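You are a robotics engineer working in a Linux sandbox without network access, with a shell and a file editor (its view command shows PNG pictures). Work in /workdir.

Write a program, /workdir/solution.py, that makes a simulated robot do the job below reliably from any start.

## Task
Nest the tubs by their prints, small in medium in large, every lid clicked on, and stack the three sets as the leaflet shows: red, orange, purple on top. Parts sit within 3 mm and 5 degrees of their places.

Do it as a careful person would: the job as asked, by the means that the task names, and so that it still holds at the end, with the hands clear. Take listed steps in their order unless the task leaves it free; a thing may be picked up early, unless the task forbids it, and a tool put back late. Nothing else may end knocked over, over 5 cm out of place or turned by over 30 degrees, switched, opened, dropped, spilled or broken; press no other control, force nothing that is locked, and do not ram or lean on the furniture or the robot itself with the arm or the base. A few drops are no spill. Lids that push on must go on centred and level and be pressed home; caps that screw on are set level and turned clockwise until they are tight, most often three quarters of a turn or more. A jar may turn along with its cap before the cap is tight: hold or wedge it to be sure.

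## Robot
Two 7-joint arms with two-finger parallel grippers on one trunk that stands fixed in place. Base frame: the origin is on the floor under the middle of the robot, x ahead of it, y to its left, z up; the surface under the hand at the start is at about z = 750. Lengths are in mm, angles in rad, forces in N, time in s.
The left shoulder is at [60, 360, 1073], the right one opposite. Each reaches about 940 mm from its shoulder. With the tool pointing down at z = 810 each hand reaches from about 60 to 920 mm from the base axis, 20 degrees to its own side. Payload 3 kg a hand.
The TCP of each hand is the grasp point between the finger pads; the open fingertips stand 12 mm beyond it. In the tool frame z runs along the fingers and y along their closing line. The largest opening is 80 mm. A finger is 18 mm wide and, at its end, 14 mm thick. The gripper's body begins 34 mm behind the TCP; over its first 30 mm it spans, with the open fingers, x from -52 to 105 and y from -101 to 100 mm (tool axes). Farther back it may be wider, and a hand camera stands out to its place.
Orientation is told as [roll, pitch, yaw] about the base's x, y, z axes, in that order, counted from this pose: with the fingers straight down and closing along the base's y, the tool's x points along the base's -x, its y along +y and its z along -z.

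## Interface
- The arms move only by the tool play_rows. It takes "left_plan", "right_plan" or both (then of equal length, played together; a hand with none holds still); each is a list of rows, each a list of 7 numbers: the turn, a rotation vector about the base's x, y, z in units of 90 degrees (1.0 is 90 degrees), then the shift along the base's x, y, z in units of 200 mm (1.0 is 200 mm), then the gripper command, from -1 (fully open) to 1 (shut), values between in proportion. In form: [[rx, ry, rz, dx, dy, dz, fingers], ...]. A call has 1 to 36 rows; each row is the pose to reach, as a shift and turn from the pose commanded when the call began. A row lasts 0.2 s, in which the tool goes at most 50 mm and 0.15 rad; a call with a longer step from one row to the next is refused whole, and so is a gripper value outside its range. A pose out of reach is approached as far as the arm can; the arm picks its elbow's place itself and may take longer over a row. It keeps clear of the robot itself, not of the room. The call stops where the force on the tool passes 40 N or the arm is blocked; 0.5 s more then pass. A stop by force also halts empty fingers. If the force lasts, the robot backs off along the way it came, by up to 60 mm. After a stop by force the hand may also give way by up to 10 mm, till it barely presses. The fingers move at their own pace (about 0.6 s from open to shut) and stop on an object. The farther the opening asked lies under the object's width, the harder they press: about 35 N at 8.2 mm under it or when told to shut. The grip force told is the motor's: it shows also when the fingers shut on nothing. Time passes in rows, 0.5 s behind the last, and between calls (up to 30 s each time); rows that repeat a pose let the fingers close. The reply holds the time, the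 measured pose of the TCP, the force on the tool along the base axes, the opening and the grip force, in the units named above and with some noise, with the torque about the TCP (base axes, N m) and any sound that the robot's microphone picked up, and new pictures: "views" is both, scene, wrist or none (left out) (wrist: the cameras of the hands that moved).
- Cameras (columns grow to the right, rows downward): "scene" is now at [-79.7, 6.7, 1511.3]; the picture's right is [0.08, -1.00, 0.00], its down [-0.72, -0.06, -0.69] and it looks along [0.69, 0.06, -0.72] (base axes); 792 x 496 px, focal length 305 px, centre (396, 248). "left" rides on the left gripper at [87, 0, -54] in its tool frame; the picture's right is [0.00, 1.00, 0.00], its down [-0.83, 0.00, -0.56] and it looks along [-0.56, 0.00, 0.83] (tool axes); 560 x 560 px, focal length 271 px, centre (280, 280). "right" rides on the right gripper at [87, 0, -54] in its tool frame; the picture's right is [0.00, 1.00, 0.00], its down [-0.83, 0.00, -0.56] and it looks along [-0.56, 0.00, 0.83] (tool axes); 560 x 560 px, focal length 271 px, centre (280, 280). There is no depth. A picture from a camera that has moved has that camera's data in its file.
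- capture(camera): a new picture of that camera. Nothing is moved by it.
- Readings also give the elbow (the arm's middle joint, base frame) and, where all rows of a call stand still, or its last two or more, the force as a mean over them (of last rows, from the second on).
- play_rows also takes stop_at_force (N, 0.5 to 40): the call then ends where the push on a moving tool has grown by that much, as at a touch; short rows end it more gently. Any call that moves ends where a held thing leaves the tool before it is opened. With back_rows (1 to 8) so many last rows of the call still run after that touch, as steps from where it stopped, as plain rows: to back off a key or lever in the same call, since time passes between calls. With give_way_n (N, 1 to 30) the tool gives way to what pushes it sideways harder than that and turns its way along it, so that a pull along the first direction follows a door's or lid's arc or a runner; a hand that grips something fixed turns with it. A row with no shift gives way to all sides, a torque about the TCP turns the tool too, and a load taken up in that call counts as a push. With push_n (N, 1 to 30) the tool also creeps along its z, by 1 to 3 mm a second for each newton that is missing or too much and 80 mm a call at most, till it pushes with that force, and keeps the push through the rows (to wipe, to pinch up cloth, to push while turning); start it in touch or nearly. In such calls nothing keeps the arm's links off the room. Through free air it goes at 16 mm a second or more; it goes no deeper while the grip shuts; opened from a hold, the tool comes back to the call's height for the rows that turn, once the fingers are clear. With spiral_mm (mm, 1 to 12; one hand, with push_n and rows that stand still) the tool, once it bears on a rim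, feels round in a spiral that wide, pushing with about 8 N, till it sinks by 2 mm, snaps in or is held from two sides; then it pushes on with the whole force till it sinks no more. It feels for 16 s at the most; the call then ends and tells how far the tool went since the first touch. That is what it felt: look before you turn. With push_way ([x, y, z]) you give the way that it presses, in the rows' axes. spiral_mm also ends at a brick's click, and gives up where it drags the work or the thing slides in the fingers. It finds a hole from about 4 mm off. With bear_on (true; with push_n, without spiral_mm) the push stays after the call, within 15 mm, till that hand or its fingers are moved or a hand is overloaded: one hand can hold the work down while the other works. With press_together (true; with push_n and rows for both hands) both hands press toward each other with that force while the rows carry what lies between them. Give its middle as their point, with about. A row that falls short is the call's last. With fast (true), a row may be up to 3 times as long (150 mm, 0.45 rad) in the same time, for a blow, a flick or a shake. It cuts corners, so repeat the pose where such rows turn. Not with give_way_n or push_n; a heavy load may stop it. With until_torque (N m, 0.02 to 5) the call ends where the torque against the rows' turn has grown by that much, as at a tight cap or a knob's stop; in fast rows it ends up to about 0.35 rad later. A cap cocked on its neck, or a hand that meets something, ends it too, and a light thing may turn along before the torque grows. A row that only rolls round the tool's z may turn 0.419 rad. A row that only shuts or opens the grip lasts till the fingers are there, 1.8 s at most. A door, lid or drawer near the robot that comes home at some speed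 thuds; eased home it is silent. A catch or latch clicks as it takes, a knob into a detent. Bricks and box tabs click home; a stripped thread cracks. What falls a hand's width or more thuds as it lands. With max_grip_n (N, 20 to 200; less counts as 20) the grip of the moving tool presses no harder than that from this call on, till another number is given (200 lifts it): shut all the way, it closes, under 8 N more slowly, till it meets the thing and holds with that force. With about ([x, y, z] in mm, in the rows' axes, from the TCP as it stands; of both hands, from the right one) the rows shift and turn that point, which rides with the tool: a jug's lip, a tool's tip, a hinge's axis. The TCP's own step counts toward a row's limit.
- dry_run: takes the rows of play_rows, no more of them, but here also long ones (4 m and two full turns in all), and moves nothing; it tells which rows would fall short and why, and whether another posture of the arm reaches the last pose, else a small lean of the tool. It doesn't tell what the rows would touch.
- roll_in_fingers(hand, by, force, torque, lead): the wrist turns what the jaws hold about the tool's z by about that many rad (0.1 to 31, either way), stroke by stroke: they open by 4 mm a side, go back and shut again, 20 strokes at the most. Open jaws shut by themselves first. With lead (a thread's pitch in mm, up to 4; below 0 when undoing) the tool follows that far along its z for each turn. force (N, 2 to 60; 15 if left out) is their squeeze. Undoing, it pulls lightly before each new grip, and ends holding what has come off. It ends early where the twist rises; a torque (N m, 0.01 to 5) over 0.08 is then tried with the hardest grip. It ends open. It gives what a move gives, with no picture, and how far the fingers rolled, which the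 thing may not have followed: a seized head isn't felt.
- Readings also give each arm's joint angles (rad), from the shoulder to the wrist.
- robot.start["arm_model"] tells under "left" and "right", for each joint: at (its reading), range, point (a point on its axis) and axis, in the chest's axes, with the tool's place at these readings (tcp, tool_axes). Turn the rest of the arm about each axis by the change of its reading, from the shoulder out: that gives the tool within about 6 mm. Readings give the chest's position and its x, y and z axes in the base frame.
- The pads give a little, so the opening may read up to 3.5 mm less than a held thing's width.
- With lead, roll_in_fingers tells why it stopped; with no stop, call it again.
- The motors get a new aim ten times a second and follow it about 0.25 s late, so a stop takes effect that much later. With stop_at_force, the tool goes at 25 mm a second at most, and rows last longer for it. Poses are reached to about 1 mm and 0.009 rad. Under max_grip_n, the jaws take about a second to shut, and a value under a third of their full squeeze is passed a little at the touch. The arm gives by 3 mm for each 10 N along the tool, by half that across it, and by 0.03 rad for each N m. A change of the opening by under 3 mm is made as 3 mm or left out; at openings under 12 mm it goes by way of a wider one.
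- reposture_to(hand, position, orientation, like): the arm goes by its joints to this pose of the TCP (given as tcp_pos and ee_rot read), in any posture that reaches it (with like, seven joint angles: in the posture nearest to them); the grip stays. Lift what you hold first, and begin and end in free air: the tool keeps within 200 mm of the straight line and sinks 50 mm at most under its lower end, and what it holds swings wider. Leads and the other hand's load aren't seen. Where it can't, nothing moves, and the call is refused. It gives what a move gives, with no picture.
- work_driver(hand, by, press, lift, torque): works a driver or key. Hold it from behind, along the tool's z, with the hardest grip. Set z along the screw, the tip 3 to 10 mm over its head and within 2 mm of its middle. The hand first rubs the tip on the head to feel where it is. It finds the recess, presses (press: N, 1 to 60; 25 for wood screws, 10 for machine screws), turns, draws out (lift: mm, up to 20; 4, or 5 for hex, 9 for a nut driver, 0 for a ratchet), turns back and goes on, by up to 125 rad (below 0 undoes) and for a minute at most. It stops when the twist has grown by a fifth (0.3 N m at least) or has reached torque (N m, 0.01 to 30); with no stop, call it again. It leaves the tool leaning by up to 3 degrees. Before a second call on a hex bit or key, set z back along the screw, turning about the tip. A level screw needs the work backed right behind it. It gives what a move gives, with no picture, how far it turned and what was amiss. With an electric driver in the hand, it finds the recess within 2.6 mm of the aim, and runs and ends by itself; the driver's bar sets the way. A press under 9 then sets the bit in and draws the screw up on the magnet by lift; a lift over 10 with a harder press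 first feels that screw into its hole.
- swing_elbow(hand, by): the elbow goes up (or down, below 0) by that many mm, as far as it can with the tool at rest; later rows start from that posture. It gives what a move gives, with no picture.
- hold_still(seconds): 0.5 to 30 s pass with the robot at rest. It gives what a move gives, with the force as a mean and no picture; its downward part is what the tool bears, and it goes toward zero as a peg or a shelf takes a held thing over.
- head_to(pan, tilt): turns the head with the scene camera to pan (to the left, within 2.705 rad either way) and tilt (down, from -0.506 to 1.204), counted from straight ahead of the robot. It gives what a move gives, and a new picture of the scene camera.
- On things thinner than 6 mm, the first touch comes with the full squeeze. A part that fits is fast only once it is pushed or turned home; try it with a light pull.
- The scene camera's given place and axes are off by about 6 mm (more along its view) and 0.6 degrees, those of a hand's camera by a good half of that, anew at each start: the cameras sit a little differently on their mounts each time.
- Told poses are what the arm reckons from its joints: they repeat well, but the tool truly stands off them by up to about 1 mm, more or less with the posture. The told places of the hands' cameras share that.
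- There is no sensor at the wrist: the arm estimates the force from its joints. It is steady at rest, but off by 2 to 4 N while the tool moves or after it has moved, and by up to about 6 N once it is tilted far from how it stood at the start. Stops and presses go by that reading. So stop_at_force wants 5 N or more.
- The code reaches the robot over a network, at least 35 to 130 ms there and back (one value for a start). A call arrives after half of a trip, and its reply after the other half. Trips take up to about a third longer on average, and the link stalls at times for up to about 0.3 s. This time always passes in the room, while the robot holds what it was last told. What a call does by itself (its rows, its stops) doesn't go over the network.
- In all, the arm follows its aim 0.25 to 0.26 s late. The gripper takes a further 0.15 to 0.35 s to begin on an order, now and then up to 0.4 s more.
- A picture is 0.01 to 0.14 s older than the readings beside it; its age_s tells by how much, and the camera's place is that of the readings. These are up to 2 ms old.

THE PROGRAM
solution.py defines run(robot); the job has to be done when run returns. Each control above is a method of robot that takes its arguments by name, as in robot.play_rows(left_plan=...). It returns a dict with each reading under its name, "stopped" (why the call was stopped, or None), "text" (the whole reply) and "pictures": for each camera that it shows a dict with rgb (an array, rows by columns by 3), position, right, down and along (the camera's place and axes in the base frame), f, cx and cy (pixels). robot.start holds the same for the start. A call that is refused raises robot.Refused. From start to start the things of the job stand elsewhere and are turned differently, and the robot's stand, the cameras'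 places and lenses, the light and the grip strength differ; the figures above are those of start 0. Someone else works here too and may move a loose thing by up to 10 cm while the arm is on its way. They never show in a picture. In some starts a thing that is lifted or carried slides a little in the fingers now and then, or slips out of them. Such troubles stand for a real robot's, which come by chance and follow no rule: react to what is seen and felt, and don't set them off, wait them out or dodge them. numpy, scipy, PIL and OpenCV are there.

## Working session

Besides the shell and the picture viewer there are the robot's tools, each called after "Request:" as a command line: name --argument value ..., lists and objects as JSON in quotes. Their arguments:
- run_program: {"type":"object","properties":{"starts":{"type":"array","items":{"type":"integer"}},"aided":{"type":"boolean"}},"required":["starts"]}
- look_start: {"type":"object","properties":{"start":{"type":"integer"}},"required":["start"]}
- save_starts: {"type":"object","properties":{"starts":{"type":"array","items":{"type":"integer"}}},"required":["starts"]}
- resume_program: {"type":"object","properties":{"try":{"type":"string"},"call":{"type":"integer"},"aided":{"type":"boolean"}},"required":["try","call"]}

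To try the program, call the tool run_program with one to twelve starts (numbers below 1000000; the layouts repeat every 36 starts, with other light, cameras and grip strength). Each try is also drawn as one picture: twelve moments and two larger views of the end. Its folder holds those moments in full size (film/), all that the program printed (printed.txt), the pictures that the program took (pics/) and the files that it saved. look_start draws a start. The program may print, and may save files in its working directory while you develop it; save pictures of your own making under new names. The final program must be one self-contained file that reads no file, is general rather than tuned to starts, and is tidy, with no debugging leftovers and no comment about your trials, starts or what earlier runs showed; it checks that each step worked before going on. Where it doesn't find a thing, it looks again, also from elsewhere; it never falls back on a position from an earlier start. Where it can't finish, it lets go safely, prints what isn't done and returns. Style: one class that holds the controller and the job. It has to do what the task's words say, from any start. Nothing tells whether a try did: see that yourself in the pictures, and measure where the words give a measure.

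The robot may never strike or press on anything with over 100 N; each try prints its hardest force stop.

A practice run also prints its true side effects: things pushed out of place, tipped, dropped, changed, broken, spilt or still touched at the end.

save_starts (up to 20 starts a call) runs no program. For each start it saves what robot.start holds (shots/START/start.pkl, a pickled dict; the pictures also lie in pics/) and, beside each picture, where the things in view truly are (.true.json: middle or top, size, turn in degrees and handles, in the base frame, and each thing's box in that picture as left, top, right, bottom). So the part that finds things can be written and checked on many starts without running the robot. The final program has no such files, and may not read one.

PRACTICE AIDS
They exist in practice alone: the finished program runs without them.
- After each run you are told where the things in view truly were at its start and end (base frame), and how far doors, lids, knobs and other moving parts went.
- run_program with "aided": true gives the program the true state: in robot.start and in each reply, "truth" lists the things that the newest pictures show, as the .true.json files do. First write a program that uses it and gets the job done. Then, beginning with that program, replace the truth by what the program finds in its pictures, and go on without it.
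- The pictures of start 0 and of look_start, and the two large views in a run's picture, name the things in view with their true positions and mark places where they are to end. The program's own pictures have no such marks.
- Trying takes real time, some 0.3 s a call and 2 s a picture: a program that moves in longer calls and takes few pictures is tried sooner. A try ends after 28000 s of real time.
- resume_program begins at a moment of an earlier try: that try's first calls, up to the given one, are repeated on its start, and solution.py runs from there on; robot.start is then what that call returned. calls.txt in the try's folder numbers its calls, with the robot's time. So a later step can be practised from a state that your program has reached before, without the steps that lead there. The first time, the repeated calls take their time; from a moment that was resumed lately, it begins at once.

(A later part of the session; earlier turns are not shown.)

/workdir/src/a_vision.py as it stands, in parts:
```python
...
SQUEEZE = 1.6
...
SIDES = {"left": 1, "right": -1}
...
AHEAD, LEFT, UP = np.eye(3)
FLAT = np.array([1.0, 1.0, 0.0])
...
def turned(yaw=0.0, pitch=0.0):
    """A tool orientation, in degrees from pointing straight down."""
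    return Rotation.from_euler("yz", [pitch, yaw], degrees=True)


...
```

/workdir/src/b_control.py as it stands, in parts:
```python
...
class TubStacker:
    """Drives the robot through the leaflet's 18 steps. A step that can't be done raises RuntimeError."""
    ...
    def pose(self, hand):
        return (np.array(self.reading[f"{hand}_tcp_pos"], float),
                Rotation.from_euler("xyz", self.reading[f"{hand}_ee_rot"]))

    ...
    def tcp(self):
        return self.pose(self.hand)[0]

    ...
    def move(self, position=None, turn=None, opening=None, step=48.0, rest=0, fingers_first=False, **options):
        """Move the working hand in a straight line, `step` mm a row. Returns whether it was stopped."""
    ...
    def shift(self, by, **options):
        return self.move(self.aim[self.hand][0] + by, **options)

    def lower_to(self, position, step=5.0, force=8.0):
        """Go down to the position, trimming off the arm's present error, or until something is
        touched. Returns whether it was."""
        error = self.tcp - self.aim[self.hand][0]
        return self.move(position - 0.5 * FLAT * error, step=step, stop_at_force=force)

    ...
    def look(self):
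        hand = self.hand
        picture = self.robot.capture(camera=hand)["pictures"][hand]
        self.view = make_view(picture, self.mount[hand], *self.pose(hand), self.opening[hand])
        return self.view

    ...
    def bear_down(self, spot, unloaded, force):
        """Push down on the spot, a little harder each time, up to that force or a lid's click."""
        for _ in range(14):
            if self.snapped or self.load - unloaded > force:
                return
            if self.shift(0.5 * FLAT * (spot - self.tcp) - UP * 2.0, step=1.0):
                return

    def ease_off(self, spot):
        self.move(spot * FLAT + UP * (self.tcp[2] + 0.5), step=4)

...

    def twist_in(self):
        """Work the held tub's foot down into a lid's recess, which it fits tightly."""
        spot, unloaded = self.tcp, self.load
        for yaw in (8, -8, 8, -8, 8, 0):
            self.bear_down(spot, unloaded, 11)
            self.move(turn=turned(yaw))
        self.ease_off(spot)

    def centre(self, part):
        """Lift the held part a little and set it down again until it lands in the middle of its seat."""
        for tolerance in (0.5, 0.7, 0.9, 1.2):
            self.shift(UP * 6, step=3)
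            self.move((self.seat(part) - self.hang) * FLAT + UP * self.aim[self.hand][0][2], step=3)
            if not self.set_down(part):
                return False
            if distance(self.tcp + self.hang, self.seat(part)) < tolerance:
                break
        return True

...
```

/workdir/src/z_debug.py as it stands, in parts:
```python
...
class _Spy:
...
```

View /workdir/dbg.png

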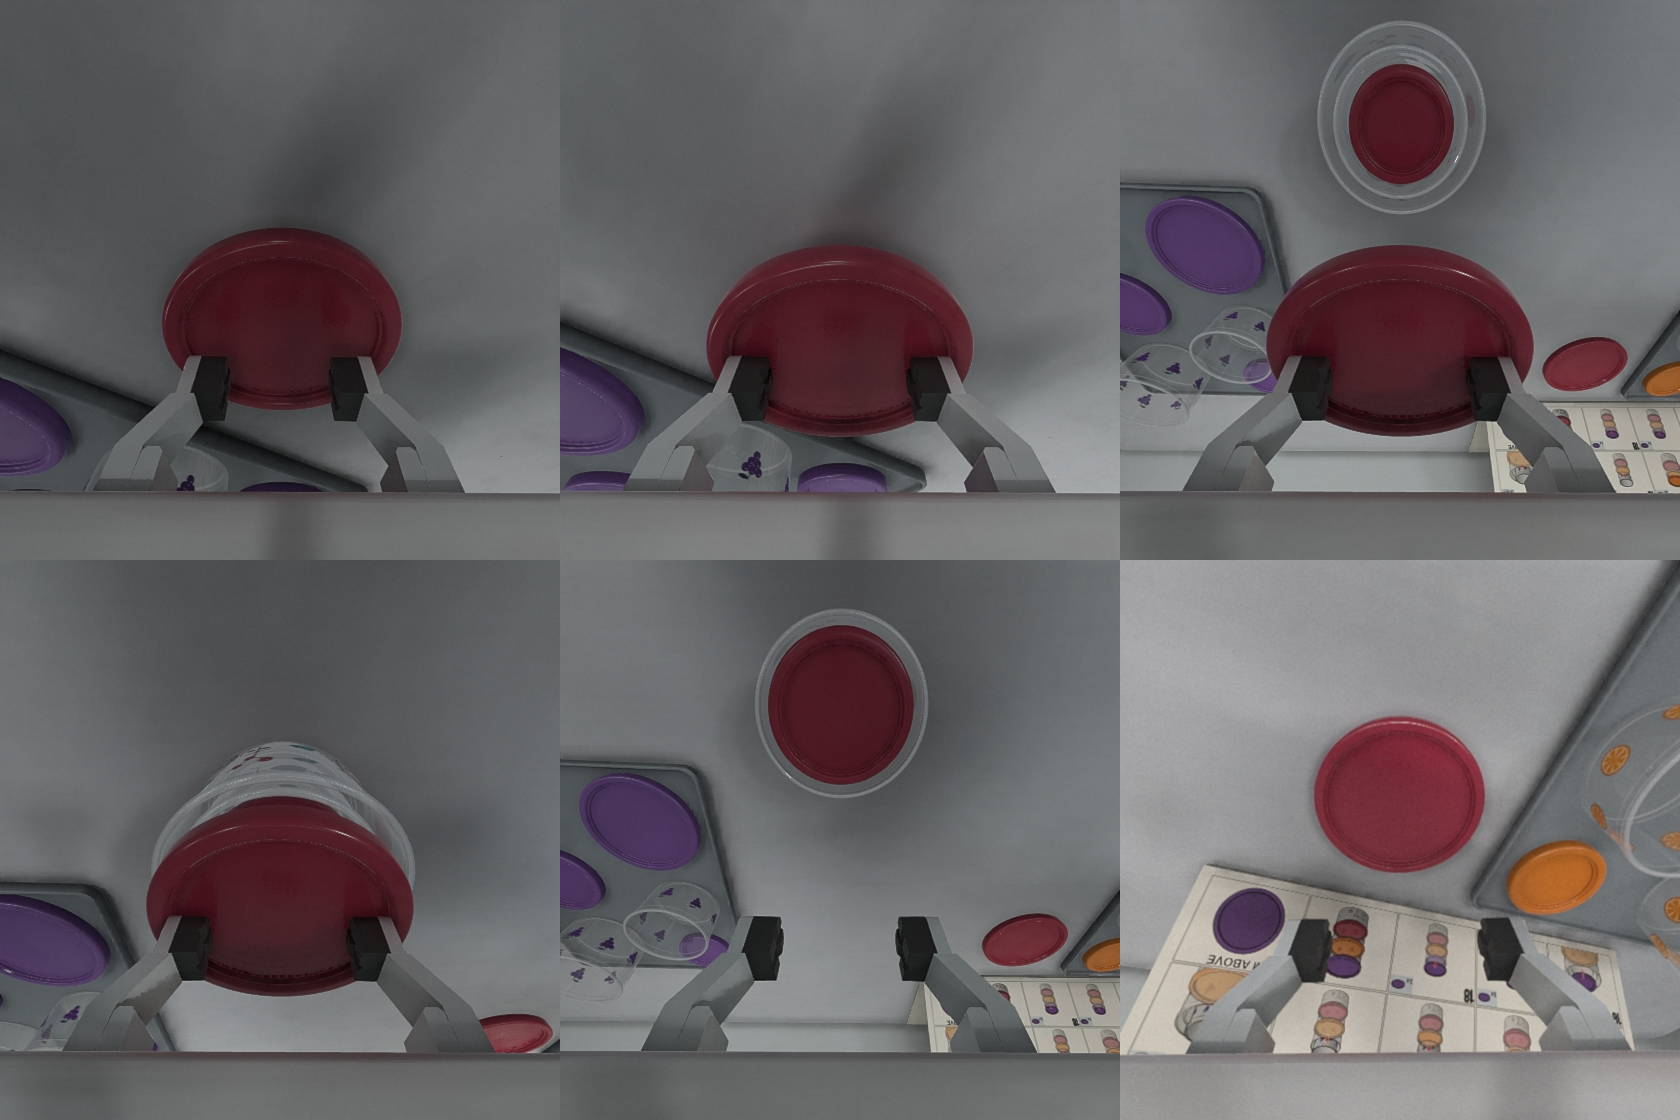

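```bash
cd /workdir && cat > src/x_exp12.py <<'E'

def run(robot):
    global _SPY
    _SPY = _Spy(robot)
    j = TubStacker(_SPY); j.reading = robot.hold_still(seconds=0.5)
    j.aim = {h: j.pose(h) for h in SIDES}
    j.hand = "left"; j.opening["left"] = 77.5 + SQUEEZE
    def T():
        t = {x["name"]: x for x in j.reading["truth"]}
        return " ".join("%s(%d,%d,%d|%d y%d)" % (k, *t[n]["centre"], t[n]["foot_top_z"][1] - t[n]["foot_top_z"][0], t[n]["yaw"]) for k, n in
              (("B", "large printed tub"), ("M", "medium printed tub"), ("S", "small printed tub"), ("lid", "large lid"), ("tub", "large orange print tub")) if n in t)
    goal = np.array([416.57, -68.1, 881.5])
    j.move(goal + UP * 9, turned())
    j.look()
    for yaw in list(range(-12, 13, 3)) + list(range(12, -13, -3)):
        j.move(goal + UP * 5, turned(yaw), step=3)
        a = T()
        j.lower_to(goal - UP * 5, step=1.4, force=6)
        print(yaw, j.tcp, j.load, T(), "| lifted", a)
        j.shift(UP * 5, step=3)
E
cat src/a_vision.py src/b_control.py src/z_debug.py src/x_exp12.py > solution.py
```

```text
(no output)
```

Request:
resume_program --try "037_start5043" --call 273 --aided true

```text
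start 5043: the program ran to its end; ended at 429 s after 57 calls; force stops 0; side effects: ne orange large is still touched; picture: runs/038_start5043/film.png
truly, at the start (base frame, mm): large printed tub middle [827.0, -77.0, 784.0], turned 71.0 degrees; medium printed tub middle [738.0, 74.0, 778.0], turned -96.0 degrees; small printed tub middle [594.0, 224.0, 772.0], turned -123.0 degrees; large orange print tub middle [753.0, 510.0, 789.0], turned -90.0 degrees; medium orange print tub middle [669.0, 368.0, 783.0], turned -90.0 degrees; small orange print tub middle [522.0, 526.0, 777.0], turned -90.0 degrees; large grape print tub middle [745.0, -422.0, 789.0], turned -92.0 degrees; medium grape print tub middle [665.0, -277.0, 783.0], turned -92.0 degrees; small grape print tub middle [514.0, -432.0, 777.0], turned -92.0 degrees; large lid middle [746.0, 219.0, 755.0], turned -95.0 degrees; medium lid middle [653.0, -122.0, 755.0], turned -96.0 degrees; small lid middle [605.0, 26.0, 755.0], turned -99.0 degrees; large orange lid middle [544.0, 381.0, 760.0], turned -90.0 degrees; medium orange lid middle [629.0, 517.0, 760.0], turned -90.0 degrees; small orange lid middle [772.0, 366.0, 760.0], turned -90.0 degrees; large purple lid middle [540.0, -287.0, 760.0], turned -92.0 degrees
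truly, at the end (base frame, mm): large printed tub middle [416.0, -68.0, 784.0], turned 71.0 degrees; medium printed tub middle [415.0, -69.0, 781.0], turned -97.0 degrees; small printed tub middle [415.0, -68.0, 778.0], turned -107.0 degrees; large orange print tub middle [416.0, -68.0, 856.0], turned -156.0 degrees; medium orange print tub middle [669.0, 368.0, 783.0], turned -90.0 degrees; small orange print tub middle [522.0, 526.0, 777.0], turned -90.0 degrees; large grape print tub middle [745.0, -422.0, 789.0], turned -92.0 degrees; medium grape print tub middle [665.0, -277.0, 783.0], turned -92.0 degrees; small grape print tub middle [514.0, -432.0, 777.0], turned -92.0 degrees; large lid middle [416.0, -68.0, 816.0], turned -114.0 degrees; large orange lid middle [544.0, 381.0, 760.0], turned -90.0 degrees; medium orange lid middle [629.0, 517.0, 760.0], turned -90.0 degrees; small orange lid middle [772.0, 366.0, 760.0], turned -90.0 degrees; large purple lid middle [540.0, -287.0, 760.0], turned -92.0 degrees; medium purple lid middle [621.0, -426.0, 760.0], turned -92.0 degrees; small purple lid middle [768.0, -279.0, 760.0], turned -92.0 degrees
,-68,857|69 y-132)
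12 [416.7 -68.5 880.5] 2.3 B(416,-68,784|68 y72) M(416,-69,781|56 y-96) S(415,-68,778|44 y-106) lid(416,-68,816|9 y-114) tub(416,-68,851|72 y-132) | lifted B(416,-68,784|68 y72) M(415,-69,781|56 y-96) S(415,-68,778|44 y-106) lid(416,-68,816|9 y-114) tub(417,-68,857|71 y-132)
9 [416.7 -67.4 880.3] 1.6 B(416,-68,784|68 y72) M(416,-69,781|56 y-96) S(415,-67,778|44 y-106) lid(416,-68,816|9 y-114) tub(416,-68,851|70 y-134) | lifted B(416,-68,784|68 y72) M(416,-69,781|56 y-96) S(415,-68,778|44 y-106) lid(416,-68,816|9 y-114) tub(416,-67,857|70 y-134)
6 [416.7 -68.3 880.9] 2.9 B(416,-68,784|68 y72) M(415,-69,781|56 y-96) S(415,-68,778|44 y-106) lid(416,-68,816|9 y-114) tub(416,-68,851|69 y-138) | lifted B(416,-68,784|68 y72) M(416,-69,781|56 y-96) S(415,-67,778|44 y-106) lid(416,-68,816|9 y-114) tub(416,-69,857|70 y-138)
3 [416.4 -68.4 880.9] 2.4 B(416,-68,784|68 y72) M(415,-69,781|56 y-97) S(415,-67,778|44 y-106) lid(416,-68,816|9 y-114) tub(416,-68,851|69 y-141) | lifted B(416,-68,784|68 y72) M(415,-69,781|56 y-96) S(415,-68,778|44 y-106) lid(416,-68,816|9 y-114) tub(416,-68,857|69 y-141)
0 [416.3 -68.2 880.8] 2.8 B(416,-68,784|68 y72) M(415,-69,781|56 y-97) S(415,-67,778|44 y-106) lid(416,-68,816|9 y-114) tub(416,-68,851|69 y-143) | lifted B(416,-68,784|68 y72) M(415,-69,781|56 y-97) S(415,-67,778|44 y-106) lid(416,-68,816|9 y-114) tub(416,-67,857|70 y-143)
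-3 [416.9 -67.7 880.1] 2.1 B(416,-68,784|68 y72) M(415,-69,781|56 y-96) S(415,-68,778|44 y-106) lid(416,-68,816|9 y-114) tub(416,-68,851|69 y-147) | lifted B(416,-68,784|68 y72) M(415,-69,781|56 y-97) S(415,-67,778|44 y-106) lid(416,-68,816|9 y-114) tub(417,-68,857|69 y-147)
-6 [416.6 -68.1 880.8] 1.9 B(416,-68,784|68 y72) M(415,-69,781|56 y-96) S(415,-68,778|44 y-106) lid(416,-68,816|9 y-114) tub(416,-68,851|69 y-149) | lifted B(416,-68,784|68 y72) M(416,-69,781|56 y-96) S(415,-68,778|44 y-106) lid(416,-68,816|9 y-114) tub(415,-68,857|69 y-149)
-9 [416.6 -68.1 880.5] 1.3 B(416,-68,784|68 y72) M(415,-69,781|56 y-97) S(415,-68,778|44 y-106) lid(416,-68,816|9 y-114) tub(416,-68,851|69 y-153) | lifted B(416,-68,784|68 y72) M(415,-69,781|56 y-96) S(415,-68,778|44 y-106) lid(416,-68,816|9 y-114) tub(416,-68,857|69 y-153)
-12 [416.8 -68.4 880.5] 1.2 B(416,-68,784|68 y71) M(416,-69,781|56 y-97) S(415,-68,778|44 y-107) lid(416,-68,816|9 y-114) tub(416,-69,851|69 y-156) | lifted B(416,-68,784|68 y72) M(415,-69,781|56 y-97) S(415,-68,778|44 y-106) lid(416,-68,816|9 y-114) tub(416,-68,857|69 y-156)
```

```bash
cd /workdir && sed -E 's/ B\(.*lid(\([^)]*\)) tub(\([^)]*\)) \|.*/ \1 \2/' runs/038_start5043/printed.txt | cut -c1-140; grep stopped runs/038_start5043/log.txt | cut -c1-140
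```

```text
-12 [416.6 -68.5 881.4] 2.0 (416,-68,816|9 y-113) (416,-69,851|70 y-155)
-9 [416.7 -67.7 881.4] 1.9 (416,-68,816|9 y-113) (416,-68,851|70 y-153)
-6 [416.1 -67.8 880.7] 1.2 (415,-68,816|9 y-113) (416,-68,850|70 y-150)
-3 [416.9 -68.4 881.3] 0.7 (416,-68,816|9 y-114) (416,-69,851|70 y-147)
0 [416.3 -68.2 881.2] 3.1 (416,-68,816|9 y-113) (416,-68,851|70 y-144)
3 [416.8 -68.5 881. ] 2.3 (416,-68,816|9 y-114) (416,-68,851|69 y-141)
6 [416.3 -68.3 881. ] 1.7 (415,-68,816|9 y-114) (416,-68,851|70 y-138)
9 [416.6 -68.  880.9] 2.1 (416,-68,816|9 y-114) (416,-68,851|70 y-134)
12 [416.8 -68.1 880.7] 2.2 (416,-68,816|9 y-114) (416,-68,851|70 y-132)
12 [416.7 -68.5 880.5] 2.3 (416,-68,816|9 y-114) (416,-68,851|72 y-132)
9 [416.7 -67.4 880.3] 1.6 (416,-68,816|9 y-114) (416,-68,851|70 y-134)
6 [416.7 -68.3 880.9] 2.9 (416,-68,816|9 y-114) (416,-68,851|69 y-138)
3 [416.4 -68.4 880.9] 2.4 (416,-68,816|9 y-114) (416,-68,851|69 y-141)
0 [416.3 -68.2 880.8] 2.8 (416,-68,816|9 y-114) (416,-68,851|69 y-143)
-3 [416.9 -67.7 880.1] 2.1 (416,-68,816|9 y-114) (416,-68,851|69 y-147)
-6 [416.6 -68.1 880.8] 1.9 (416,-68,816|9 y-114) (416,-68,851|69 y-149)
-9 [416.6 -68.1 880.5] 1.3 (416,-68,816|9 y-114) (416,-68,851|69 y-153)
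-12 [416.8 -68.4 880.5] 1.2 (416,-68,816|9 y-114) (416,-69,851|69 y-156)
  #4 t=361 l [416.6, -68.5, 881.4] [-0.002, -0.004, -0.202] F[0.3, 0.1, 2.0] w78.4 0.1 q[ 1.18  0.33 -0.29]  stopped in row 8 (left hand): t
  #7 t=364 l [416.7, -67.7, 881.4] [0.002, 0.004, -0.159] F[1.0, 1.6, 1.9] w78.4 0.1 q[ 1.18  0.33 -0.3 ]  stopped in row 6 (left hand): the
  #10 t=368 l [416.1, -67.8, 880.7] [0.002, 0.003, -0.105] F[0.9, -0.2, 1.2] w78.4 0.0 q[ 1.18  0.33 -0.3 ]  stopped in row 7 (left hand): t
  #13 t=372 l [416.9, -68.4, 881.3] [-0.002, -0.003, -0.054] F[-0.6, 0.0, 0.7] w78.4 0.1 q[ 1.19  0.33 -0.31]  stopped in row 7 (left hand):
  #16 t=376 l [416.3, -68.2, 881.2] [-0.002, -0.004, 0.002] F[1.0, 0.5, 3.1] w78.4 0.2 q[ 1.19  0.33 -0.31]  stopped in row 7 (left hand): t
  #19 t=380 l [416.8, -68.5, 881.0] [0.003, 0.005, 0.051] F[0.5, 0.5, 2.3] w78.4 0.0 q[ 1.19  0.33 -0.31]  stopped in row 8 (left hand): the
  #22 t=384 l [416.3, -68.3, 881.0] [0.003, -0.003, 0.099] F[0.8, -0.1, 1.7] w78.4 0.0 q[ 1.2   0.33 -0.32]  stopped in row 7 (left hand): t
  #25 t=388 l [416.6, -68.0, 880.9] [-0.002, -0.003, 0.162] F[0.8, 1.7, 2.1] w78.4 0.0 q[ 1.2   0.33 -0.33]  stopped in row 8 (left hand): t
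  #28 t=392 l [416.8, -68.1, 880.7] [0.0, 0.005, 0.208] F[0.7, 0.0, 2.2] w78.4 0.0 q[ 1.2   0.33 -0.33]  stopped in row 7 (left hand): the f
  #31 t=396 l [416.7, -68.5, 880.5] [-0.002, -0.003, 0.208] F[-0.3, -0.3, 2.3] w78.4 0.1 q[ 1.21  0.33 -0.33]  stopped in row 7 (left hand):
  #34 t=400 l [416.7, -67.4, 880.3] [0.0, 0.005, 0.164] F[0.2, 1.0, 1.6] w78.4 0.1 q[ 1.19  0.33 -0.31]  stopped in row 7 (left hand): the f
  #37 t=404 l [416.7, -68.3, 880.9] [-0.002, 0.0, 0.101] F[0.9, 0.2, 2.9] w78.4 0.1 q[ 1.18  0.33 -0.3 ]  stopped in row 7 (left hand): the 
  #40 t=408 l [416.4, -68.4, 880.9] [0.0, 0.0, 0.052] F[0.6, -0.2, 2.4] w78.4 0.1 q[ 1.17  0.33 -0.29]  stopped in row 7 (left hand): the fo
  #43 t=412 l [416.3, -68.2, 880.8] [0.0, 0.0, 0.005] F[-0.4, 0.5, 2.8] w78.4 0.0 q[ 1.16  0.33 -0.28]  stopped in row 6 (left hand): the fo
  #46 t=416 l [416.9, -67.7, 880.1] [0.0, 0.0, -0.06] F[0.2, -0.4, 2.1] w78.4 0.0 q[ 1.15  0.33 -0.27]  stopped in row 8 (left hand): the fo
  #49 t=420 l [416.6, -68.1, 880.8] [0.0, 0.0, -0.098] F[0.4, 0.3, 1.9] w78.4 0.1 q[ 1.14  0.32 -0.26]  stopped in row 7 (left hand): the fo
  #52 t=424 l [416.6, -68.1, 880.5] [0.0, 0.0, -0.162] F[1.0, 1.4, 1.3] w78.1 0.0 q[ 1.13  0.32 -0.25]  stopped in row 6 (left hand): the fo
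  #55 t=428 l [416.8, -68.4, 880.5] [0.0, -0.002, -0.208] F[0.3, -0.2, 1.2] w78.4 0.1 q[ 1.12  0.32 -0.24]  stopped in row 8 (left hand): th
```

```bash
cd /workdir && cat > src/x_exp12.py <<'E'

def run(robot):
    global _SPY
    _SPY = _Spy(robot)
    j = TubStacker(_SPY); j.reading = robot.hold_still(seconds=0.5)
    j.aim = {h: j.pose(h) for h in SIDES}
    j.hand = "left"; j.opening["left"] = 77.5 + SQUEEZE
    def T():
        t = {x["name"]: x for x in j.reading["truth"]}
        B, M, S, L, U = (t[n] for n in ("large printed tub", "medium printed tub", "small printed tub", "large lid", "large orange print tub"))
        d = lambda a: "(%d,%d)" % tuple(np.subtract(a["centre"], B["centre"])[:2])
        return "B%s M%s S%s z%d h%d phase %d" % (B["centre"][:2], d(M), d(S), U["centre"][2], U["foot_top_z"][1] - U["foot_top_z"][0], (U["yaw"] - L["yaw"]) % 18), B["centre"], U["yaw"] - L["yaw"]
    goal = np.array([416.57, -68.1, 881.5])
    j.move(goal + UP * 9, turned())
    j.look()
    yaw = 0
    for force, way in ((11, 1), (4, -1), (7, 1)):
        j.move(goal + UP * 6, turned(yaw), step=3)
        yaw += (way * 4 - T()[2] + 9) % 18 - 9
        j.move(goal + UP * 6, turned(yaw), step=3)
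        j.lower_to(goal - UP * 5, step=1.4, force=6)
        spot, unloaded = j.tcp, j.load
        print("force", force, T()[0])
        for k in range(8):
            j.bear_down(spot, unloaded, force)
            rows = [[0, 0, way * i * 0.5 / 90, 0, 0, 0, 1 - j.opening["left"] / 40] for i in range(1, 13)]
            j.reading = _SPY.play_rows(left_plan=rows); yaw += 6 * way
            j.aim["left"] = (j.aim["left"][0], turned(yaw))
            print(yaw, j.tcp, j.load, T()[0])
        j.ease_off(spot)
        print("eased", T()[0])
        j.shift(UP * 6, step=3)
        goal = j.tcp * FLAT + UP * 881.5
E
cat src/a_vision.py src/b_control.py src/z_debug.py src/x_exp12.py > solution.py
```

```text
(no output)
```

Request:
resume_program --try "037_start5043" --call 273 --aided true

```text
start 5043: the program ran to its end; ended at 460 s after 52 calls; force stops 0; side effects: ne orange large is still touched; picture: runs/039_start5043/film.png
truly, at the start (base frame, mm): large printed tub middle [827.0, -77.0, 784.0], turned 71.0 degrees; medium printed tub middle [738.0, 74.0, 778.0], turned -96.0 degrees; small printed tub middle [594.0, 224.0, 772.0], turned -123.0 degrees; large orange print tub middle [753.0, 510.0, 789.0], turned -90.0 degrees; medium orange print tub middle [669.0, 368.0, 783.0], turned -90.0 degrees; small orange print tub middle [522.0, 526.0, 777.0], turned -90.0 degrees; large grape print tub middle [745.0, -422.0, 789.0], turned -92.0 degrees; medium grape print tub middle [665.0, -277.0, 783.0], turned -92.0 degrees; small grape print tub middle [514.0, -432.0, 777.0], turned -92.0 degrees; large lid middle [746.0, 219.0, 755.0], turned -95.0 degrees; medium lid middle [653.0, -122.0, 755.0], turned -96.0 degrees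; small lid middle [605.0, 26.0, 755.0], turned -99.0 degrees; large orange lid middle [544.0, 381.0, 760.0], turned -90.0 degrees; medium orange lid middle [629.0, 517.0, 760.0], turned -90.0 degrees; small orange lid middle [772.0, 366.0, 760.0], turned -90.0 degrees; large purple lid middle [540.0, -287.0, 760.0], turned -92.0 degrees
truly, at the end (base frame, mm): large printed tub middle [416.0, -68.0, 784.0], turned 114.0 degrees; medium printed tub middle [416.0, -70.0, 781.0], turned -55.0 degrees; small printed tub middle [415.0, -69.0, 778.0], turned -65.0 degrees; large orange print tub middle [416.0, -68.0, 856.0], turned -88.0 degrees; medium orange print tub middle [669.0, 368.0, 783.0], turned -90.0 degrees; large grape print tub middle [745.0, -422.0, 789.0], turned -92.0 degrees; medium grape print tub middle [665.0, -277.0, 783.0], turned -92.0 degrees; small grape print tub middle [514.0, -432.0, 777.0], turned -92.0 degrees; large lid middle [416.0, -68.0, 816.0], turned -72.0 degrees; large orange lid middle [544.0, 381.0, 760.0], turned -90.0 degrees; small orange lid middle [772.0, 366.0, 760.0], turned -90.0 degrees; large purple lid middle [540.0, -287.0, 760.0], turned -92.0 degrees; medium purple lid middle [621.0, -426.0, 760.0], turned -92.0 degrees; small purple lid middle [768.0, -279.0, 760.0], turned -92.0 degrees; porridge oats box middle [582.0, -590.0, 857.0], turned -63.0 degrees; grape tub tray middle [642.0, -352.0, 756.0], turned -92.0 degrees
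force 11 B[416.0, -68.0] M(-1,-1) S(-1,0) z851 h70 phase 4
5.0 [416.8 -69.5 879.3] 16.6 B[416.0, -69.0] M(0,-1) S(-1,0) z851 h70 phase 5
11.0 [416.5 -69.7 879.3] 16.5 B[416.0, -69.0] M(-1,-1) S(-1,0) z851 h69 phase 6
17.0 [417.4 -69.2 878.9] 14.5 B[416.0, -69.0] M(0,-1) S(-1,0) z851 h70 phase 7
23.0 [416.6 -69.4 879.1] 14.4 B[415.0, -69.0] M(0,-1) S(0,0) z851 h70 phase 7
29.0 [416.8 -69.4 879. ] 14.2 B[416.0, -69.0] M(-1,-1) S(-1,0) z851 h70 phase 6
35.0 [417.  -69.1 878.8] 14.1 B[416.0, -69.0] M(0,-1) S(-1,0) z851 h71 phase 9
41.0 [417.2 -69.4 878.6] 15.7 B[416.0, -69.0] M(0,-1) S(-1,-1) z851 h70 phase 10
47.0 [417.1 -69.6 878.5] 15.1 B[416.0, -69.0] M(0,-2) S(-1,-1) z851 h70 phase 12
eased B[415.0, -68.0] M(0,-2) S(-1,-1) z851 h69 phase 11
force 4 B[415.0, -68.0] M(0,-2) S(-1,-1) z851 h69 phase 14
44.0 [417.2 -68.5 879.7] 5.0 B[416.0, -68.0] M(0,-2) S(-1,-1) z851 h68 phase 15
38.0 [416.8 -69.2 879.5] 9.4 B[416.0, -69.0] M(0,-1) S(-1,0) z851 h68 phase 15
32.0 [417.  -69.3 879.5] 8.9 B[416.0, -69.0] M(0,-1) S(-1,0) z851 h68 phase 15
26.0 [416.8 -69.4 879.5] 9.3 B[416.0, -69.0] M(0,-1) S(-1,0) z851 h69 phase 15
20.0 [416.8 -69.3 879.4] 9.6 B[416.0, -69.0] M(-1,-2) S(-1,0) z851 h68 phase 15
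14.0 [417.3 -69.3 879.4] 8.1 B[417.0, -69.0] M(-1,-2) S(-1,0) z851 h69 phase 16
8.0 [416.9 -69.1 879.4] 9.0 B[416.0, -69.0] M(-1,-1) S(-1,0) z851 h69 phase 15
2.0 [416.9 -69.1 879.4] 8.1 B[416.0, -69.0] M(-1,-1) S(-1,0) z851 h69 phase 15
eased B[416.0, -68.0] M(-1,-1) S(-1,0) z851 h69 phase 15
force 7 B[416.0, -69.0] M(-1,-1) S(-1,0) z851 h69 phase 2
14.0 [417.1 -69.1 879. ] 9.6 B[417.0, -69.0] M(-1,-1) S(-2,0) z850 h69 phase 2
20.0 [417.6 -69.9 878.9] 13.5 B[417.0, -70.0] M(-1,-1) S(-1,0) z850 h69 phase 2
26.0 [417.2 -69.8 878.2] 12.1 B[417.0, -70.0] M(-1,-1) S(-2,0) z850 h69 phase 2
32.0 [417.4 -70.  878.3] 11.7 B[417.0, -70.0] M(-1,-1) S(-1,0) z850 h68 phase 2
38.0 [417.3 -69.8 878.2] 12.3 B[417.0, -70.0] M(-1,-1) S(-2,0) z850 h68 phase 2
44.0 [417.4 -69.8 878.2] 11.8 B[417.0, -70.0] M(-1,-1) S(-2,0) z850 h68 phase 2
50.0 [417.3 -70.1 878.2] 11.5 B[417.0, -70.0] M(-1,-1) S(-1,0) z850 h69 phase 2
56.0 [417.4 -70.1 878.1] 11.6 B[417.0, -70.0] M(0,-1) S(-1,0) z850 h68 phase 1
eased B[416.0, -69.0] M(-1,-1) S(-2,0) z850 h68 phase 2
```

```bash
cd /workdir && cat runs/039_start5043/printed.txt | cut -c1-140
```

```text
force 11 B[416.0, -68.0] M(-1,-1) S(-1,0) z851 h70 phase 4
5.0 [416.8 -69.5 879.3] 16.6 B[416.0, -69.0] M(0,-1) S(-1,0) z851 h70 phase 5
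11.0 [416.5 -69.7 879.3] 16.5 B[416.0, -69.0] M(-1,-1) S(-1,0) z851 h69 phase 6
17.0 [417.4 -69.2 878.9] 14.5 B[416.0, -69.0] M(0,-1) S(-1,0) z851 h70 phase 7
23.0 [416.6 -69.4 879.1] 14.4 B[415.0, -69.0] M(0,-1) S(0,0) z851 h70 phase 7
29.0 [416.8 -69.4 879. ] 14.2 B[416.0, -69.0] M(-1,-1) S(-1,0) z851 h70 phase 6
35.0 [417.  -69.1 878.8] 14.1 B[416.0, -69.0] M(0,-1) S(-1,0) z851 h71 phase 9
41.0 [417.2 -69.4 878.6] 15.7 B[416.0, -69.0] M(0,-1) S(-1,-1) z851 h70 phase 10
47.0 [417.1 -69.6 878.5] 15.1 B[416.0, -69.0] M(0,-2) S(-1,-1) z851 h70 phase 12
eased B[415.0, -68.0] M(0,-2) S(-1,-1) z851 h69 phase 11
force 4 B[415.0, -68.0] M(0,-2) S(-1,-1) z851 h69 phase 14
44.0 [417.2 -68.5 879.7] 5.0 B[416.0, -68.0] M(0,-2) S(-1,-1) z851 h68 phase 15
38.0 [416.8 -69.2 879.5] 9.4 B[416.0, -69.0] M(0,-1) S(-1,0) z851 h68 phase 15
32.0 [417.  -69.3 879.5] 8.9 B[416.0, -69.0] M(0,-1) S(-1,0) z851 h68 phase 15
26.0 [416.8 -69.4 879.5] 9.3 B[416.0, -69.0] M(0,-1) S(-1,0) z851 h69 phase 15
20.0 [416.8 -69.3 879.4] 9.6 B[416.0, -69.0] M(-1,-2) S(-1,0) z851 h68 phase 15
14.0 [417.3 -69.3 879.4] 8.1 B[417.0, -69.0] M(-1,-2) S(-1,0) z851 h69 phase 16
8.0 [416.9 -69.1 879.4] 9.0 B[416.0, -69.0] M(-1,-1) S(-1,0) z851 h69 phase 15
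2.0 [416.9 -69.1 879.4] 8.1 B[416.0, -69.0] M(-1,-1) S(-1,0) z851 h69 phase 15
eased B[416.0, -68.0] M(-1,-1) S(-1,0) z851 h69 phase 15
force 7 B[416.0, -69.0] M(-1,-1) S(-1,0) z851 h69 phase 2
14.0 [417.1 -69.1 879. ] 9.6 B[417.0, -69.0] M(-1,-1) S(-2,0) z850 h69 phase 2
20.0 [417.6 -69.9 878.9] 13.5 B[417.0, -70.0] M(-1,-1) S(-1,0) z850 h69 phase 2
26.0 [417.2 -69.8 878.2] 12.1 B[417.0, -70.0] M(-1,-1) S(-2,0) z850 h69 phase 2
32.0 [417.4 -70.  878.3] 11.7 B[417.0, -70.0] M(-1,-1) S(-1,0) z850 h68 phase 2
38.0 [417.3 -69.8 878.2] 12.3 B[417.0, -70.0] M(-1,-1) S(-2,0) z850 h68 phase 2
44.0 [417.4 -69.8 878.2] 11.8 B[417.0, -70.0] M(-1,-1) S(-2,0) z850 h68 phase 2
50.0 [417.3 -70.1 878.2] 11.5 B[417.0, -70.0] M(-1,-1) S(-1,0) z850 h69 phase 2
56.0 [417.4 -70.1 878.1] 11.6 B[417.0, -70.0] M(0,-1) S(-1,0) z850 h68 phase 1
eased B[416.0, -69.0] M(-1,-1) S(-2,0) z850 h68 phase 2
```

```bash
cd /workdir && python3 - <<'E'
s=open('src/x_exp12.py').read()
s=s[:s.index('    yaw = 0\n')]+'''    yaw = 0
    for phase in (4, 9, 0, 13, 6):
        yaw = -10
        j.move(goal + UP * 6, turned(yaw), step=3)
        yaw += (phase - T()[2] + 9) % 18 - 9
        j.move(goal + UP * 6, turned(yaw), step=3)
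        j.lower_to(goal - UP * 5, step=1.4, force=6)
        spot, unloaded = j.tcp, j.load
        print("PHASE", phase, j.tcp, T()[0])
        for k in range(4):
            j.bear_down(spot, unloaded, 11)
            print("  pressed", j.tcp, j.load, T()[0])
            j.ease_off(spot)
            print("  eased  ", j.tcp, j.load, T()[0])
            if k < 3:
                yaw += 5
                j.move(turn=turned(yaw))
                print("  turned ", j.tcp, j.load, T()[0])
        j.shift(UP * 6, step=3)
        goal = j.tcp * FLAT + UP * 881.5
'''
open('src/x_exp13.py','w').write(s)
E
cat src/a_vision.py src/b_control.py src/z_debug.py src/x_exp13.py > solution.py
```

```text
(no output)
```

Request:
resume_program --try "037_start5043" --call 273 --aided true

```text
start 5043: the program ran to its end; ended at 511 s after 134 calls; force stops 0; side effects: ne orange large is still touched; picture: runs/040_start5043/film.png
truly, at the start (base frame, mm): large printed tub middle [827.0, -77.0, 784.0], turned 71.0 degrees; medium printed tub middle [738.0, 74.0, 778.0], turned -96.0 degrees; small printed tub middle [594.0, 224.0, 772.0], turned -123.0 degrees; large orange print tub middle [753.0, 510.0, 789.0], turned -90.0 degrees; medium orange print tub middle [669.0, 368.0, 783.0], turned -90.0 degrees; small orange print tub middle [522.0, 526.0, 777.0], turned -90.0 degrees; large grape print tub middle [745.0, -422.0, 789.0], turned -92.0 degrees; medium grape print tub middle [665.0, -277.0, 783.0], turned -92.0 degrees; small grape print tub middle [514.0, -432.0, 777.0], turned -92.0 degrees; large lid middle [746.0, 219.0, 755.0], turned -95.0 degrees; medium lid middle [653.0, -122.0, 755.0], turned -96.0 degrees; small lid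 middle [605.0, 26.0, 755.0], turned -99.0 degrees; large orange lid middle [544.0, 381.0, 760.0], turned -90.0 degrees; medium orange lid middle [629.0, 517.0, 760.0], turned -90.0 degrees; small orange lid middle [772.0, 366.0, 760.0], turned -90.0 degrees; large purple lid middle [540.0, -287.0, 760.0], turned -92.0 degrees
truly, at the end (base frame, mm): large printed tub middle [414.0, -68.0, 784.0], turned 132.0 degrees; medium printed tub middle [413.0, -68.0, 781.0], turned -38.0 degrees; small printed tub middle [412.0, -68.0, 778.0], turned -48.0 degrees; large orange print tub middle [413.0, -68.0, 857.0], turned -142.0 degrees; medium orange print tub middle [669.0, 368.0, 783.0], turned -90.0 degrees; small orange print tub middle [522.0, 526.0, 777.0], turned -90.0 degrees; large grape print tub middle [745.0, -422.0, 789.0], turned -92.0 degrees; medium grape print tub middle [665.0, -277.0, 783.0], turned -92.0 degrees; small grape print tub middle [514.0, -432.0, 777.0], turned -92.0 degrees; large lid middle [414.0, -68.0, 816.0], turned -53.0 degrees; large orange lid middle [544.0, 381.0, 760.0], turned -90.0 degrees; medium orange lid middle [629.0, 517.0, 760.0], turned -90.0 degrees; small orange lid middle [772.0, 366.0, 760.0], turned -90.0 degrees; large purple lid middle [540.0, -287.0, 760.0], turned -92.0 degrees; medium purple lid middle [621.0, -426.0, 760.0], turned -92.0 degrees; small purple lid middle [768.0, -279.0, 760.0], turned -92.0 degrees
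h69 phase 1
  turned  [415.2 -66.6 879. ] 3.5 B[414.0, -67.0] M(-1,0) S(-1,1) z850 h69 phase 1
  pressed [415.4 -68.4 877.6] 17.2 B[414.0, -68.0] M(0,0) S(-1,1) z850 h69 phase 1
  eased   [414.6 -67.5 878.7] 3.1 B[414.0, -67.0] M(-1,-1) S(-2,0) z850 h68 phase 0
  turned  [414.3 -67.7 878.9] 3.4 B[413.0, -68.0] M(0,0) S(-1,1) z850 h68 phase 2
  pressed [415.2 -68.2 877.5] 15.8 B[414.0, -68.0] M(-1,0) S(-1,1) z850 h69 phase 1
  eased   [414.6 -67.1 878.4] 3.1 B[413.0, -67.0] M(0,0) S(-1,1) z850 h68 phase 1
PHASE 13 [414.  -66.9 879.8] B[413.0, -66.0] M(-1,-1) S(-2,0) z851 h69 phase 13
  pressed [414.6 -67.5 878.1] 16.9 B[414.0, -67.0] M(-1,-1) S(-2,0) z850 h68 phase 16
  eased   [414.5 -67.4 878.9] 1.6 B[413.0, -67.0] M(-1,0) S(-1,1) z850 h69 phase 16
  turned  [414.  -67.2 879.1] 1.4 B[412.0, -67.0] M(0,0) S(-1,1) z851 h69 phase 17
  pressed [414.6 -67.9 877.9] 16.7 B[413.0, -68.0] M(-1,0) S(-1,1) z850 h69 phase 0
  eased   [414.5 -67.1 878.6] 3.5 B[413.0, -67.0] M(-1,0) S(-1,1) z850 h68 phase 0
  turned  [414.2 -67.4 879.1] 2.4 B[413.0, -67.0] M(-1,0) S(-2,1) z850 h69 phase 0
  pressed [414.4 -67.8 877.9] 16.3 B[413.0, -68.0] M(-1,0) S(-1,1) z850 h68 phase 0
  eased   [414.5 -67.2 878.3] 2.8 B[413.0, -67.0] M(-1,0) S(-1,1) z850 h68 phase 0
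  turned  [414.8 -67.  878.9] 1.2 B[413.0, -67.0] M(0,0) S(-1,1) z850 h68 phase 1
  pressed [414.4 -67.9 878.1] 14.3 B[413.0, -68.0] M(-1,0) S(-1,1) z850 h68 phase 1
  eased   [414.4 -67.7 878.7] 3.2 B[413.0, -68.0] M(-1,0) S(-1,1) z850 h68 phase 1
PHASE 6 [414.1 -68.  879.8] B[413.0, -67.0] M(-1,-1) S(-2,0) z851 h68 phase 6
  pressed [414.5 -68.8 878.6] 15.5 B[413.0, -68.0] M(0,0) S(-1,0) z850 h68 phase 4
  eased   [414.5 -68.2 879.6] 3.4 B[413.0, -68.0] M(-1,0) S(-2,1) z851 h70 phase 3
  turned  [414.8 -67.7 879.7] 1.7 B[413.0, -68.0] M(0,1) S(-1,1) z851 h70 phase 3
  pressed [414.2 -68.8 877.9] 16.7 B[413.0, -69.0] M(-1,1) S(-2,1) z850 h69 phase 2
  eased   [414.1 -68.  878.6] 2.7 B[413.0, -68.0] M(-1,0) S(-2,1) z850 h68 phase 2
  turned  [414.4 -67.9 878.9] 4.9 B[413.0, -68.0] M(-1,0) S(-2,1) z850 h68 phase 1
  pressed [414.5 -68.3 878.8] 14.8 B[413.0, -68.0] M(0,0) S(-1,1) z850 h68 phase 1
  eased   [414.6 -68.3 878.9] 2.8 B[413.0, -68.0] M(0,0) S(-1,0) z850 h68 phase 1
  turned  [414.1 -67.8 879.1] 1.4 B[413.0, -68.0] M(-1,0) S(-2,1) z851 h68 phase 2
  pressed [414.7 -68.6 878.8] 16.3 B[414.0, -68.0] M(-1,0) S(-2,0) z850 h68 phase 2
  eased   [414.8 -68.4 878.9] 2.4 B[414.0, -68.0] M(-1,0) S(-2,0) z850 h68 phase 2
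```

```bash
cd /workdir && head -36 runs/040_start5043/printed.txt | cut -c1-140
```

```text
PHASE 4 [416.4 -68.7 881.6] B[416.0, -68.0] M(-1,-1) S(-1,0) z851 h71 phase 4
  pressed [417.2 -69.3 879.3] 15.7 B[416.0, -69.0] M(-1,-1) S(-1,0) z851 h70 phase 3
  eased   [416.  -68.8 879.6] 1.1 B[415.0, -69.0] M(0,0) S(-1,1) z851 h68 phase 3
  turned  [416.  -68.7 879.9] 1.7 B[415.0, -69.0] M(0,0) S(-1,1) z851 h69 phase 4
  pressed [416.4 -68.9 878.7] 12.1 B[415.0, -69.0] M(0,-1) S(0,1) z850 h69 phase 4
  eased   [416.5 -68.3 879.2] 1.7 B[415.0, -68.0] M(0,-1) S(-1,0) z851 h69 phase 3
  turned  [416.8 -68.1 879.6] 2.0 B[416.0, -68.0] M(-1,-1) S(-1,1) z851 h68 phase 4
  pressed [416.4 -69.2 879.7] 13.3 B[416.0, -69.0] M(-1,-1) S(-1,0) z851 h68 phase 4
  eased   [416.4 -68.7 880.3] 1.2 B[415.0, -68.0] M(0,-1) S(-1,0) z852 h69 phase 4
  turned  [416.1 -68.6 880. ] 0.6 B[416.0, -69.0] M(-1,-1) S(-1,1) z851 h69 phase 8
  pressed [417.2 -69.4 879.3] 13.9 B[416.0, -69.0] M(0,-1) S(-1,0) z851 h69 phase 8
  eased   [416.1 -68.6 879.6] 0.8 B[416.0, -69.0] M(-1,-1) S(-1,1) z851 h69 phase 7
PHASE 9 [415.7 -68.4 879.9] B[415.0, -69.0] M(0,0) S(-1,1) z851 h69 phase 9
  pressed [415.8 -69.4 879.3] 16.5 B[416.0, -69.0] M(-1,-1) S(-2,0) z851 h70 phase 9
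  eased   [415.1 -68.4 879.6] 1.6 B[415.0, -68.0] M(-1,-1) S(-2,0) z851 h70 phase 9
  turned  [415.4 -68.  879.7] 0.8 B[414.0, -68.0] M(0,-1) S(-1,1) z851 h70 phase 14
  pressed [416.2 -69.2 879. ] 15.9 B[415.0, -69.0] M(-1,0) S(-1,1) z851 h72 phase 14
  eased   [415.1 -68.2 879.4] 1.4 B[414.0, -68.0] M(-1,-1) S(-1,0) z851 h71 phase 14
  turned  [415.4 -67.9 879.4] 1.5 B[414.0, -68.0] M(-1,0) S(-1,1) z851 h70 phase 0
  pressed [416.1 -69.2 877.9] 15.4 B[415.0, -69.0] M(-1,-1) S(-1,1) z850 h69 phase 0
  eased   [415.2 -68.3 878.4] 1.7 B[414.0, -68.0] M(-1,-1) S(-1,0) z850 h68 phase 0
  turned  [414.7 -68.4 878.9] 2.0 B[413.0, -68.0] M(0,-1) S(-1,0) z850 h68 phase 0
  pressed [416.3 -69.  878.1] 14.5 B[415.0, -69.0] M(-1,0) S(-2,1) z850 h69 phase 0
  eased   [415.3 -68.1 878.6] 2.1 B[414.0, -68.0] M(-1,0) S(-1,1) z850 h68 phase 0
PHASE 0 [415.  -67.6 879.1] B[413.0, -67.0] M(0,-1) S(-1,0) z850 h69 phase 0
  pressed [415.4 -67.9 878.9] 14.7 B[414.0, -68.0] M(-1,0) S(-1,1) z850 h69 phase 0
  eased   [415.1 -67.1 879. ] 1.7 B[413.0, -67.0] M(0,0) S(-1,1) z850 h69 phase 0
  turned  [415.  -67.1 879.2] 1.0 B[413.0, -67.0] M(0,0) S(-1,1) z851 h69 phase 2
  pressed [415.  -68.5 877.9] 14.9 B[414.0, -68.0] M(-1,0) S(-1,1) z850 h69 phase 1
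  eased   [414.8 -67.  878.7] 1.4 B[414.0, -67.0] M(-1,0) S(-2,1) z850 h69 phase 1
  turned  [415.2 -66.6 879. ] 3.5 B[414.0, -67.0] M(-1,0) S(-1,1) z850 h69 phase 1
  pressed [415.4 -68.4 877.6] 17.2 B[414.0, -68.0] M(0,0) S(-1,1) z850 h69 phase 1
  eased   [414.6 -67.5 878.7] 3.1 B[414.0, -67.0] M(-1,-1) S(-2,0) z850 h68 phase 0
  turned  [414.3 -67.7 878.9] 3.4 B[413.0, -68.0] M(0,0) S(-1,1) z850 h68 phase 2
  pressed [415.2 -68.2 877.5] 15.8 B[414.0, -68.0] M(-1,0) S(-1,1) z850 h69 phase 1
  eased   [414.6 -67.1 878.4] 3.1 B[413.0, -67.0] M(0,0) S(-1,1) z850 h68 phase 1
```

```bash
cd /workdir && python3 - <<'E'
s=open('src/b_control.py').read()
a=s.index('    def twist_in(self):'); b=s.index('    def centre(self, part):')
s=s[:a]+'''    def twist_in(self):
        """Work the held tub's foot down into a lid's recess. It fits so tightly that it sinks home only at
        some turns, so it is pressed and turned on, by steps, until it stays at its lowest."""
        spot, unloaded, levels = self.tcp, self.load, []
        for yaw in range(5, 55, 5):
            self.bear_down(spot, unloaded, 11)
            self.ease_off(spot)
            self.move(turn=turned(yaw))
            levels.append(self.tcp[2])
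            if yaw >= 25 and levels[-1] < min(levels) + 0.35:
                break
        self.move(turn=turned(yaw - 2))
        self.bear_down(spot, unloaded, 11)
        self.ease_off(spot)

'''+s[b:]
open('src/b_control.py','w').write(s)
s=open('src/x_exp12.py').read()
s=s[:s.index('    yaw = 0\n')]+'''    global turned
    t0 = turned; mv = j.move
    for phase in (6, 0, 4, 9, 0, 3, 12, 1):
        yaw = -20
        turned = t0; j.move = mv
        j.move(goal + UP * 6, turned(yaw), step=3)
        yaw += (phase - T()[2] + 9) % 18 - 9
        j.move(goal + UP * 6, turned(yaw), step=3)
        j.lower_to(goal - UP * 5, step=1.4, force=6)
        line = []
        def move(*a, **k):
            r = mv(*a, **k)
            if "turn" in k: line.append("%.1f/%d" % (j.tcp[2] - 870, T()[2] % 18))
            return r
        j.move = move; turned = lambda y=0: t0(y + yaw)
        j.twist_in()
        print("PHASE", phase, *line, T()[0])
        j.shift(UP * 6, step=3)
        goal = j.tcp * FLAT + UP * 881.5
'''
open('src/x_exp14.py','w').write(s)
E
cat src/a_vision.py src/b_control.py src/z_debug.py src/x_exp14.py > solution.py
```

```text
(no output)
```

Request:
resume_program --try "037_start5043" --call 273 --aided true

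```text
start 5043: the program crashed; ended at 355 s after 0 calls; force stops 0; side effects: ne orange large is still touched; picture: runs/041_start5043/film.png
truly, at the start (base frame, mm): large printed tub middle [827.0, -77.0, 784.0], turned 71.0 degrees; medium printed tub middle [738.0, 74.0, 778.0], turned -96.0 degrees; small printed tub middle [594.0, 224.0, 772.0], turned -123.0 degrees; large orange print tub middle [753.0, 510.0, 789.0], turned -90.0 degrees; medium orange print tub middle [669.0, 368.0, 783.0], turned -90.0 degrees; small orange print tub middle [522.0, 526.0, 777.0], turned -90.0 degrees; large grape print tub middle [745.0, -422.0, 789.0], turned -92.0 degrees; medium grape print tub middle [665.0, -277.0, 783.0], turned -92.0 degrees; small grape print tub middle [514.0, -432.0, 777.0], turned -92.0 degrees; large lid middle [746.0, 219.0, 755.0], turned -95.0 degrees; medium lid middle [653.0, -122.0, 755.0], turned -96.0 degrees; small lid middle [605.0, 26.0, 755.0], turned -99.0 degrees; large orange lid middle [544.0, 381.0, 760.0], turned -90.0 degrees; medium orange lid middle [629.0, 517.0, 760.0], turned -90.0 degrees; small orange lid middle [772.0, 366.0, 760.0], turned -90.0 degrees; large purple lid middle [540.0, -287.0, 760.0], turned -92.0 degrees
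truly, at the end (base frame, mm): large printed tub middle [416.0, -68.0, 784.0], turned 72.0 degrees; medium printed tub middle [415.0, -69.0, 781.0], turned -96.0 degrees; small printed tub middle [415.0, -67.0, 778.0], turned -106.0 degrees; large orange print tub middle [415.0, -67.0, 867.0], turned -143.0 degrees; medium orange print tub middle [669.0, 368.0, 783.0], turned -90.0 degrees; small orange print tub middle [522.0, 526.0, 777.0], turned -90.0 degrees; large grape print tub middle [745.0, -422.0, 789.0], turned -92.0 degrees; medium grape print tub middle [665.0, -277.0, 783.0], turned -92.0 degrees; small grape print tub middle [514.0, -432.0, 777.0], turned -92.0 degrees; large lid middle [416.0, -68.0, 816.0], turned -113.0 degrees; large orange lid middle [544.0, 381.0, 760.0], turned -90.0 degrees; medium orange lid middle [629.0, 517.0, 760.0], turned -90.0 degrees; small orange lid middle [772.0, 366.0, 760.0], turned -90.0 degrees; large purple lid middle [540.0, -287.0, 760.0], turned -92.0 degrees; medium purple lid middle [621.0, -426.0, 760.0], turned -92.0 degrees; small purple lid middle [768.0, -279.0, 760.0], turned -92.0 degrees
Traceback (most recent call last):
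  File "solution.py", line 1085
    global turned
    ^^^^^^^^^^^^^
SyntaxError: name 'turned' is used prior to global declaration
```

```bash
cd /workdir && sed -i '/^    global turned$/d; s/^    global _SPY$/    global _SPY, turned/' src/x_exp14.py && cat src/a_vision.py src/b_control.py src/z_debug.py src/x_exp14.py > solution.py && python3 -m py_compile solution.py
```

```text
(no output)
```

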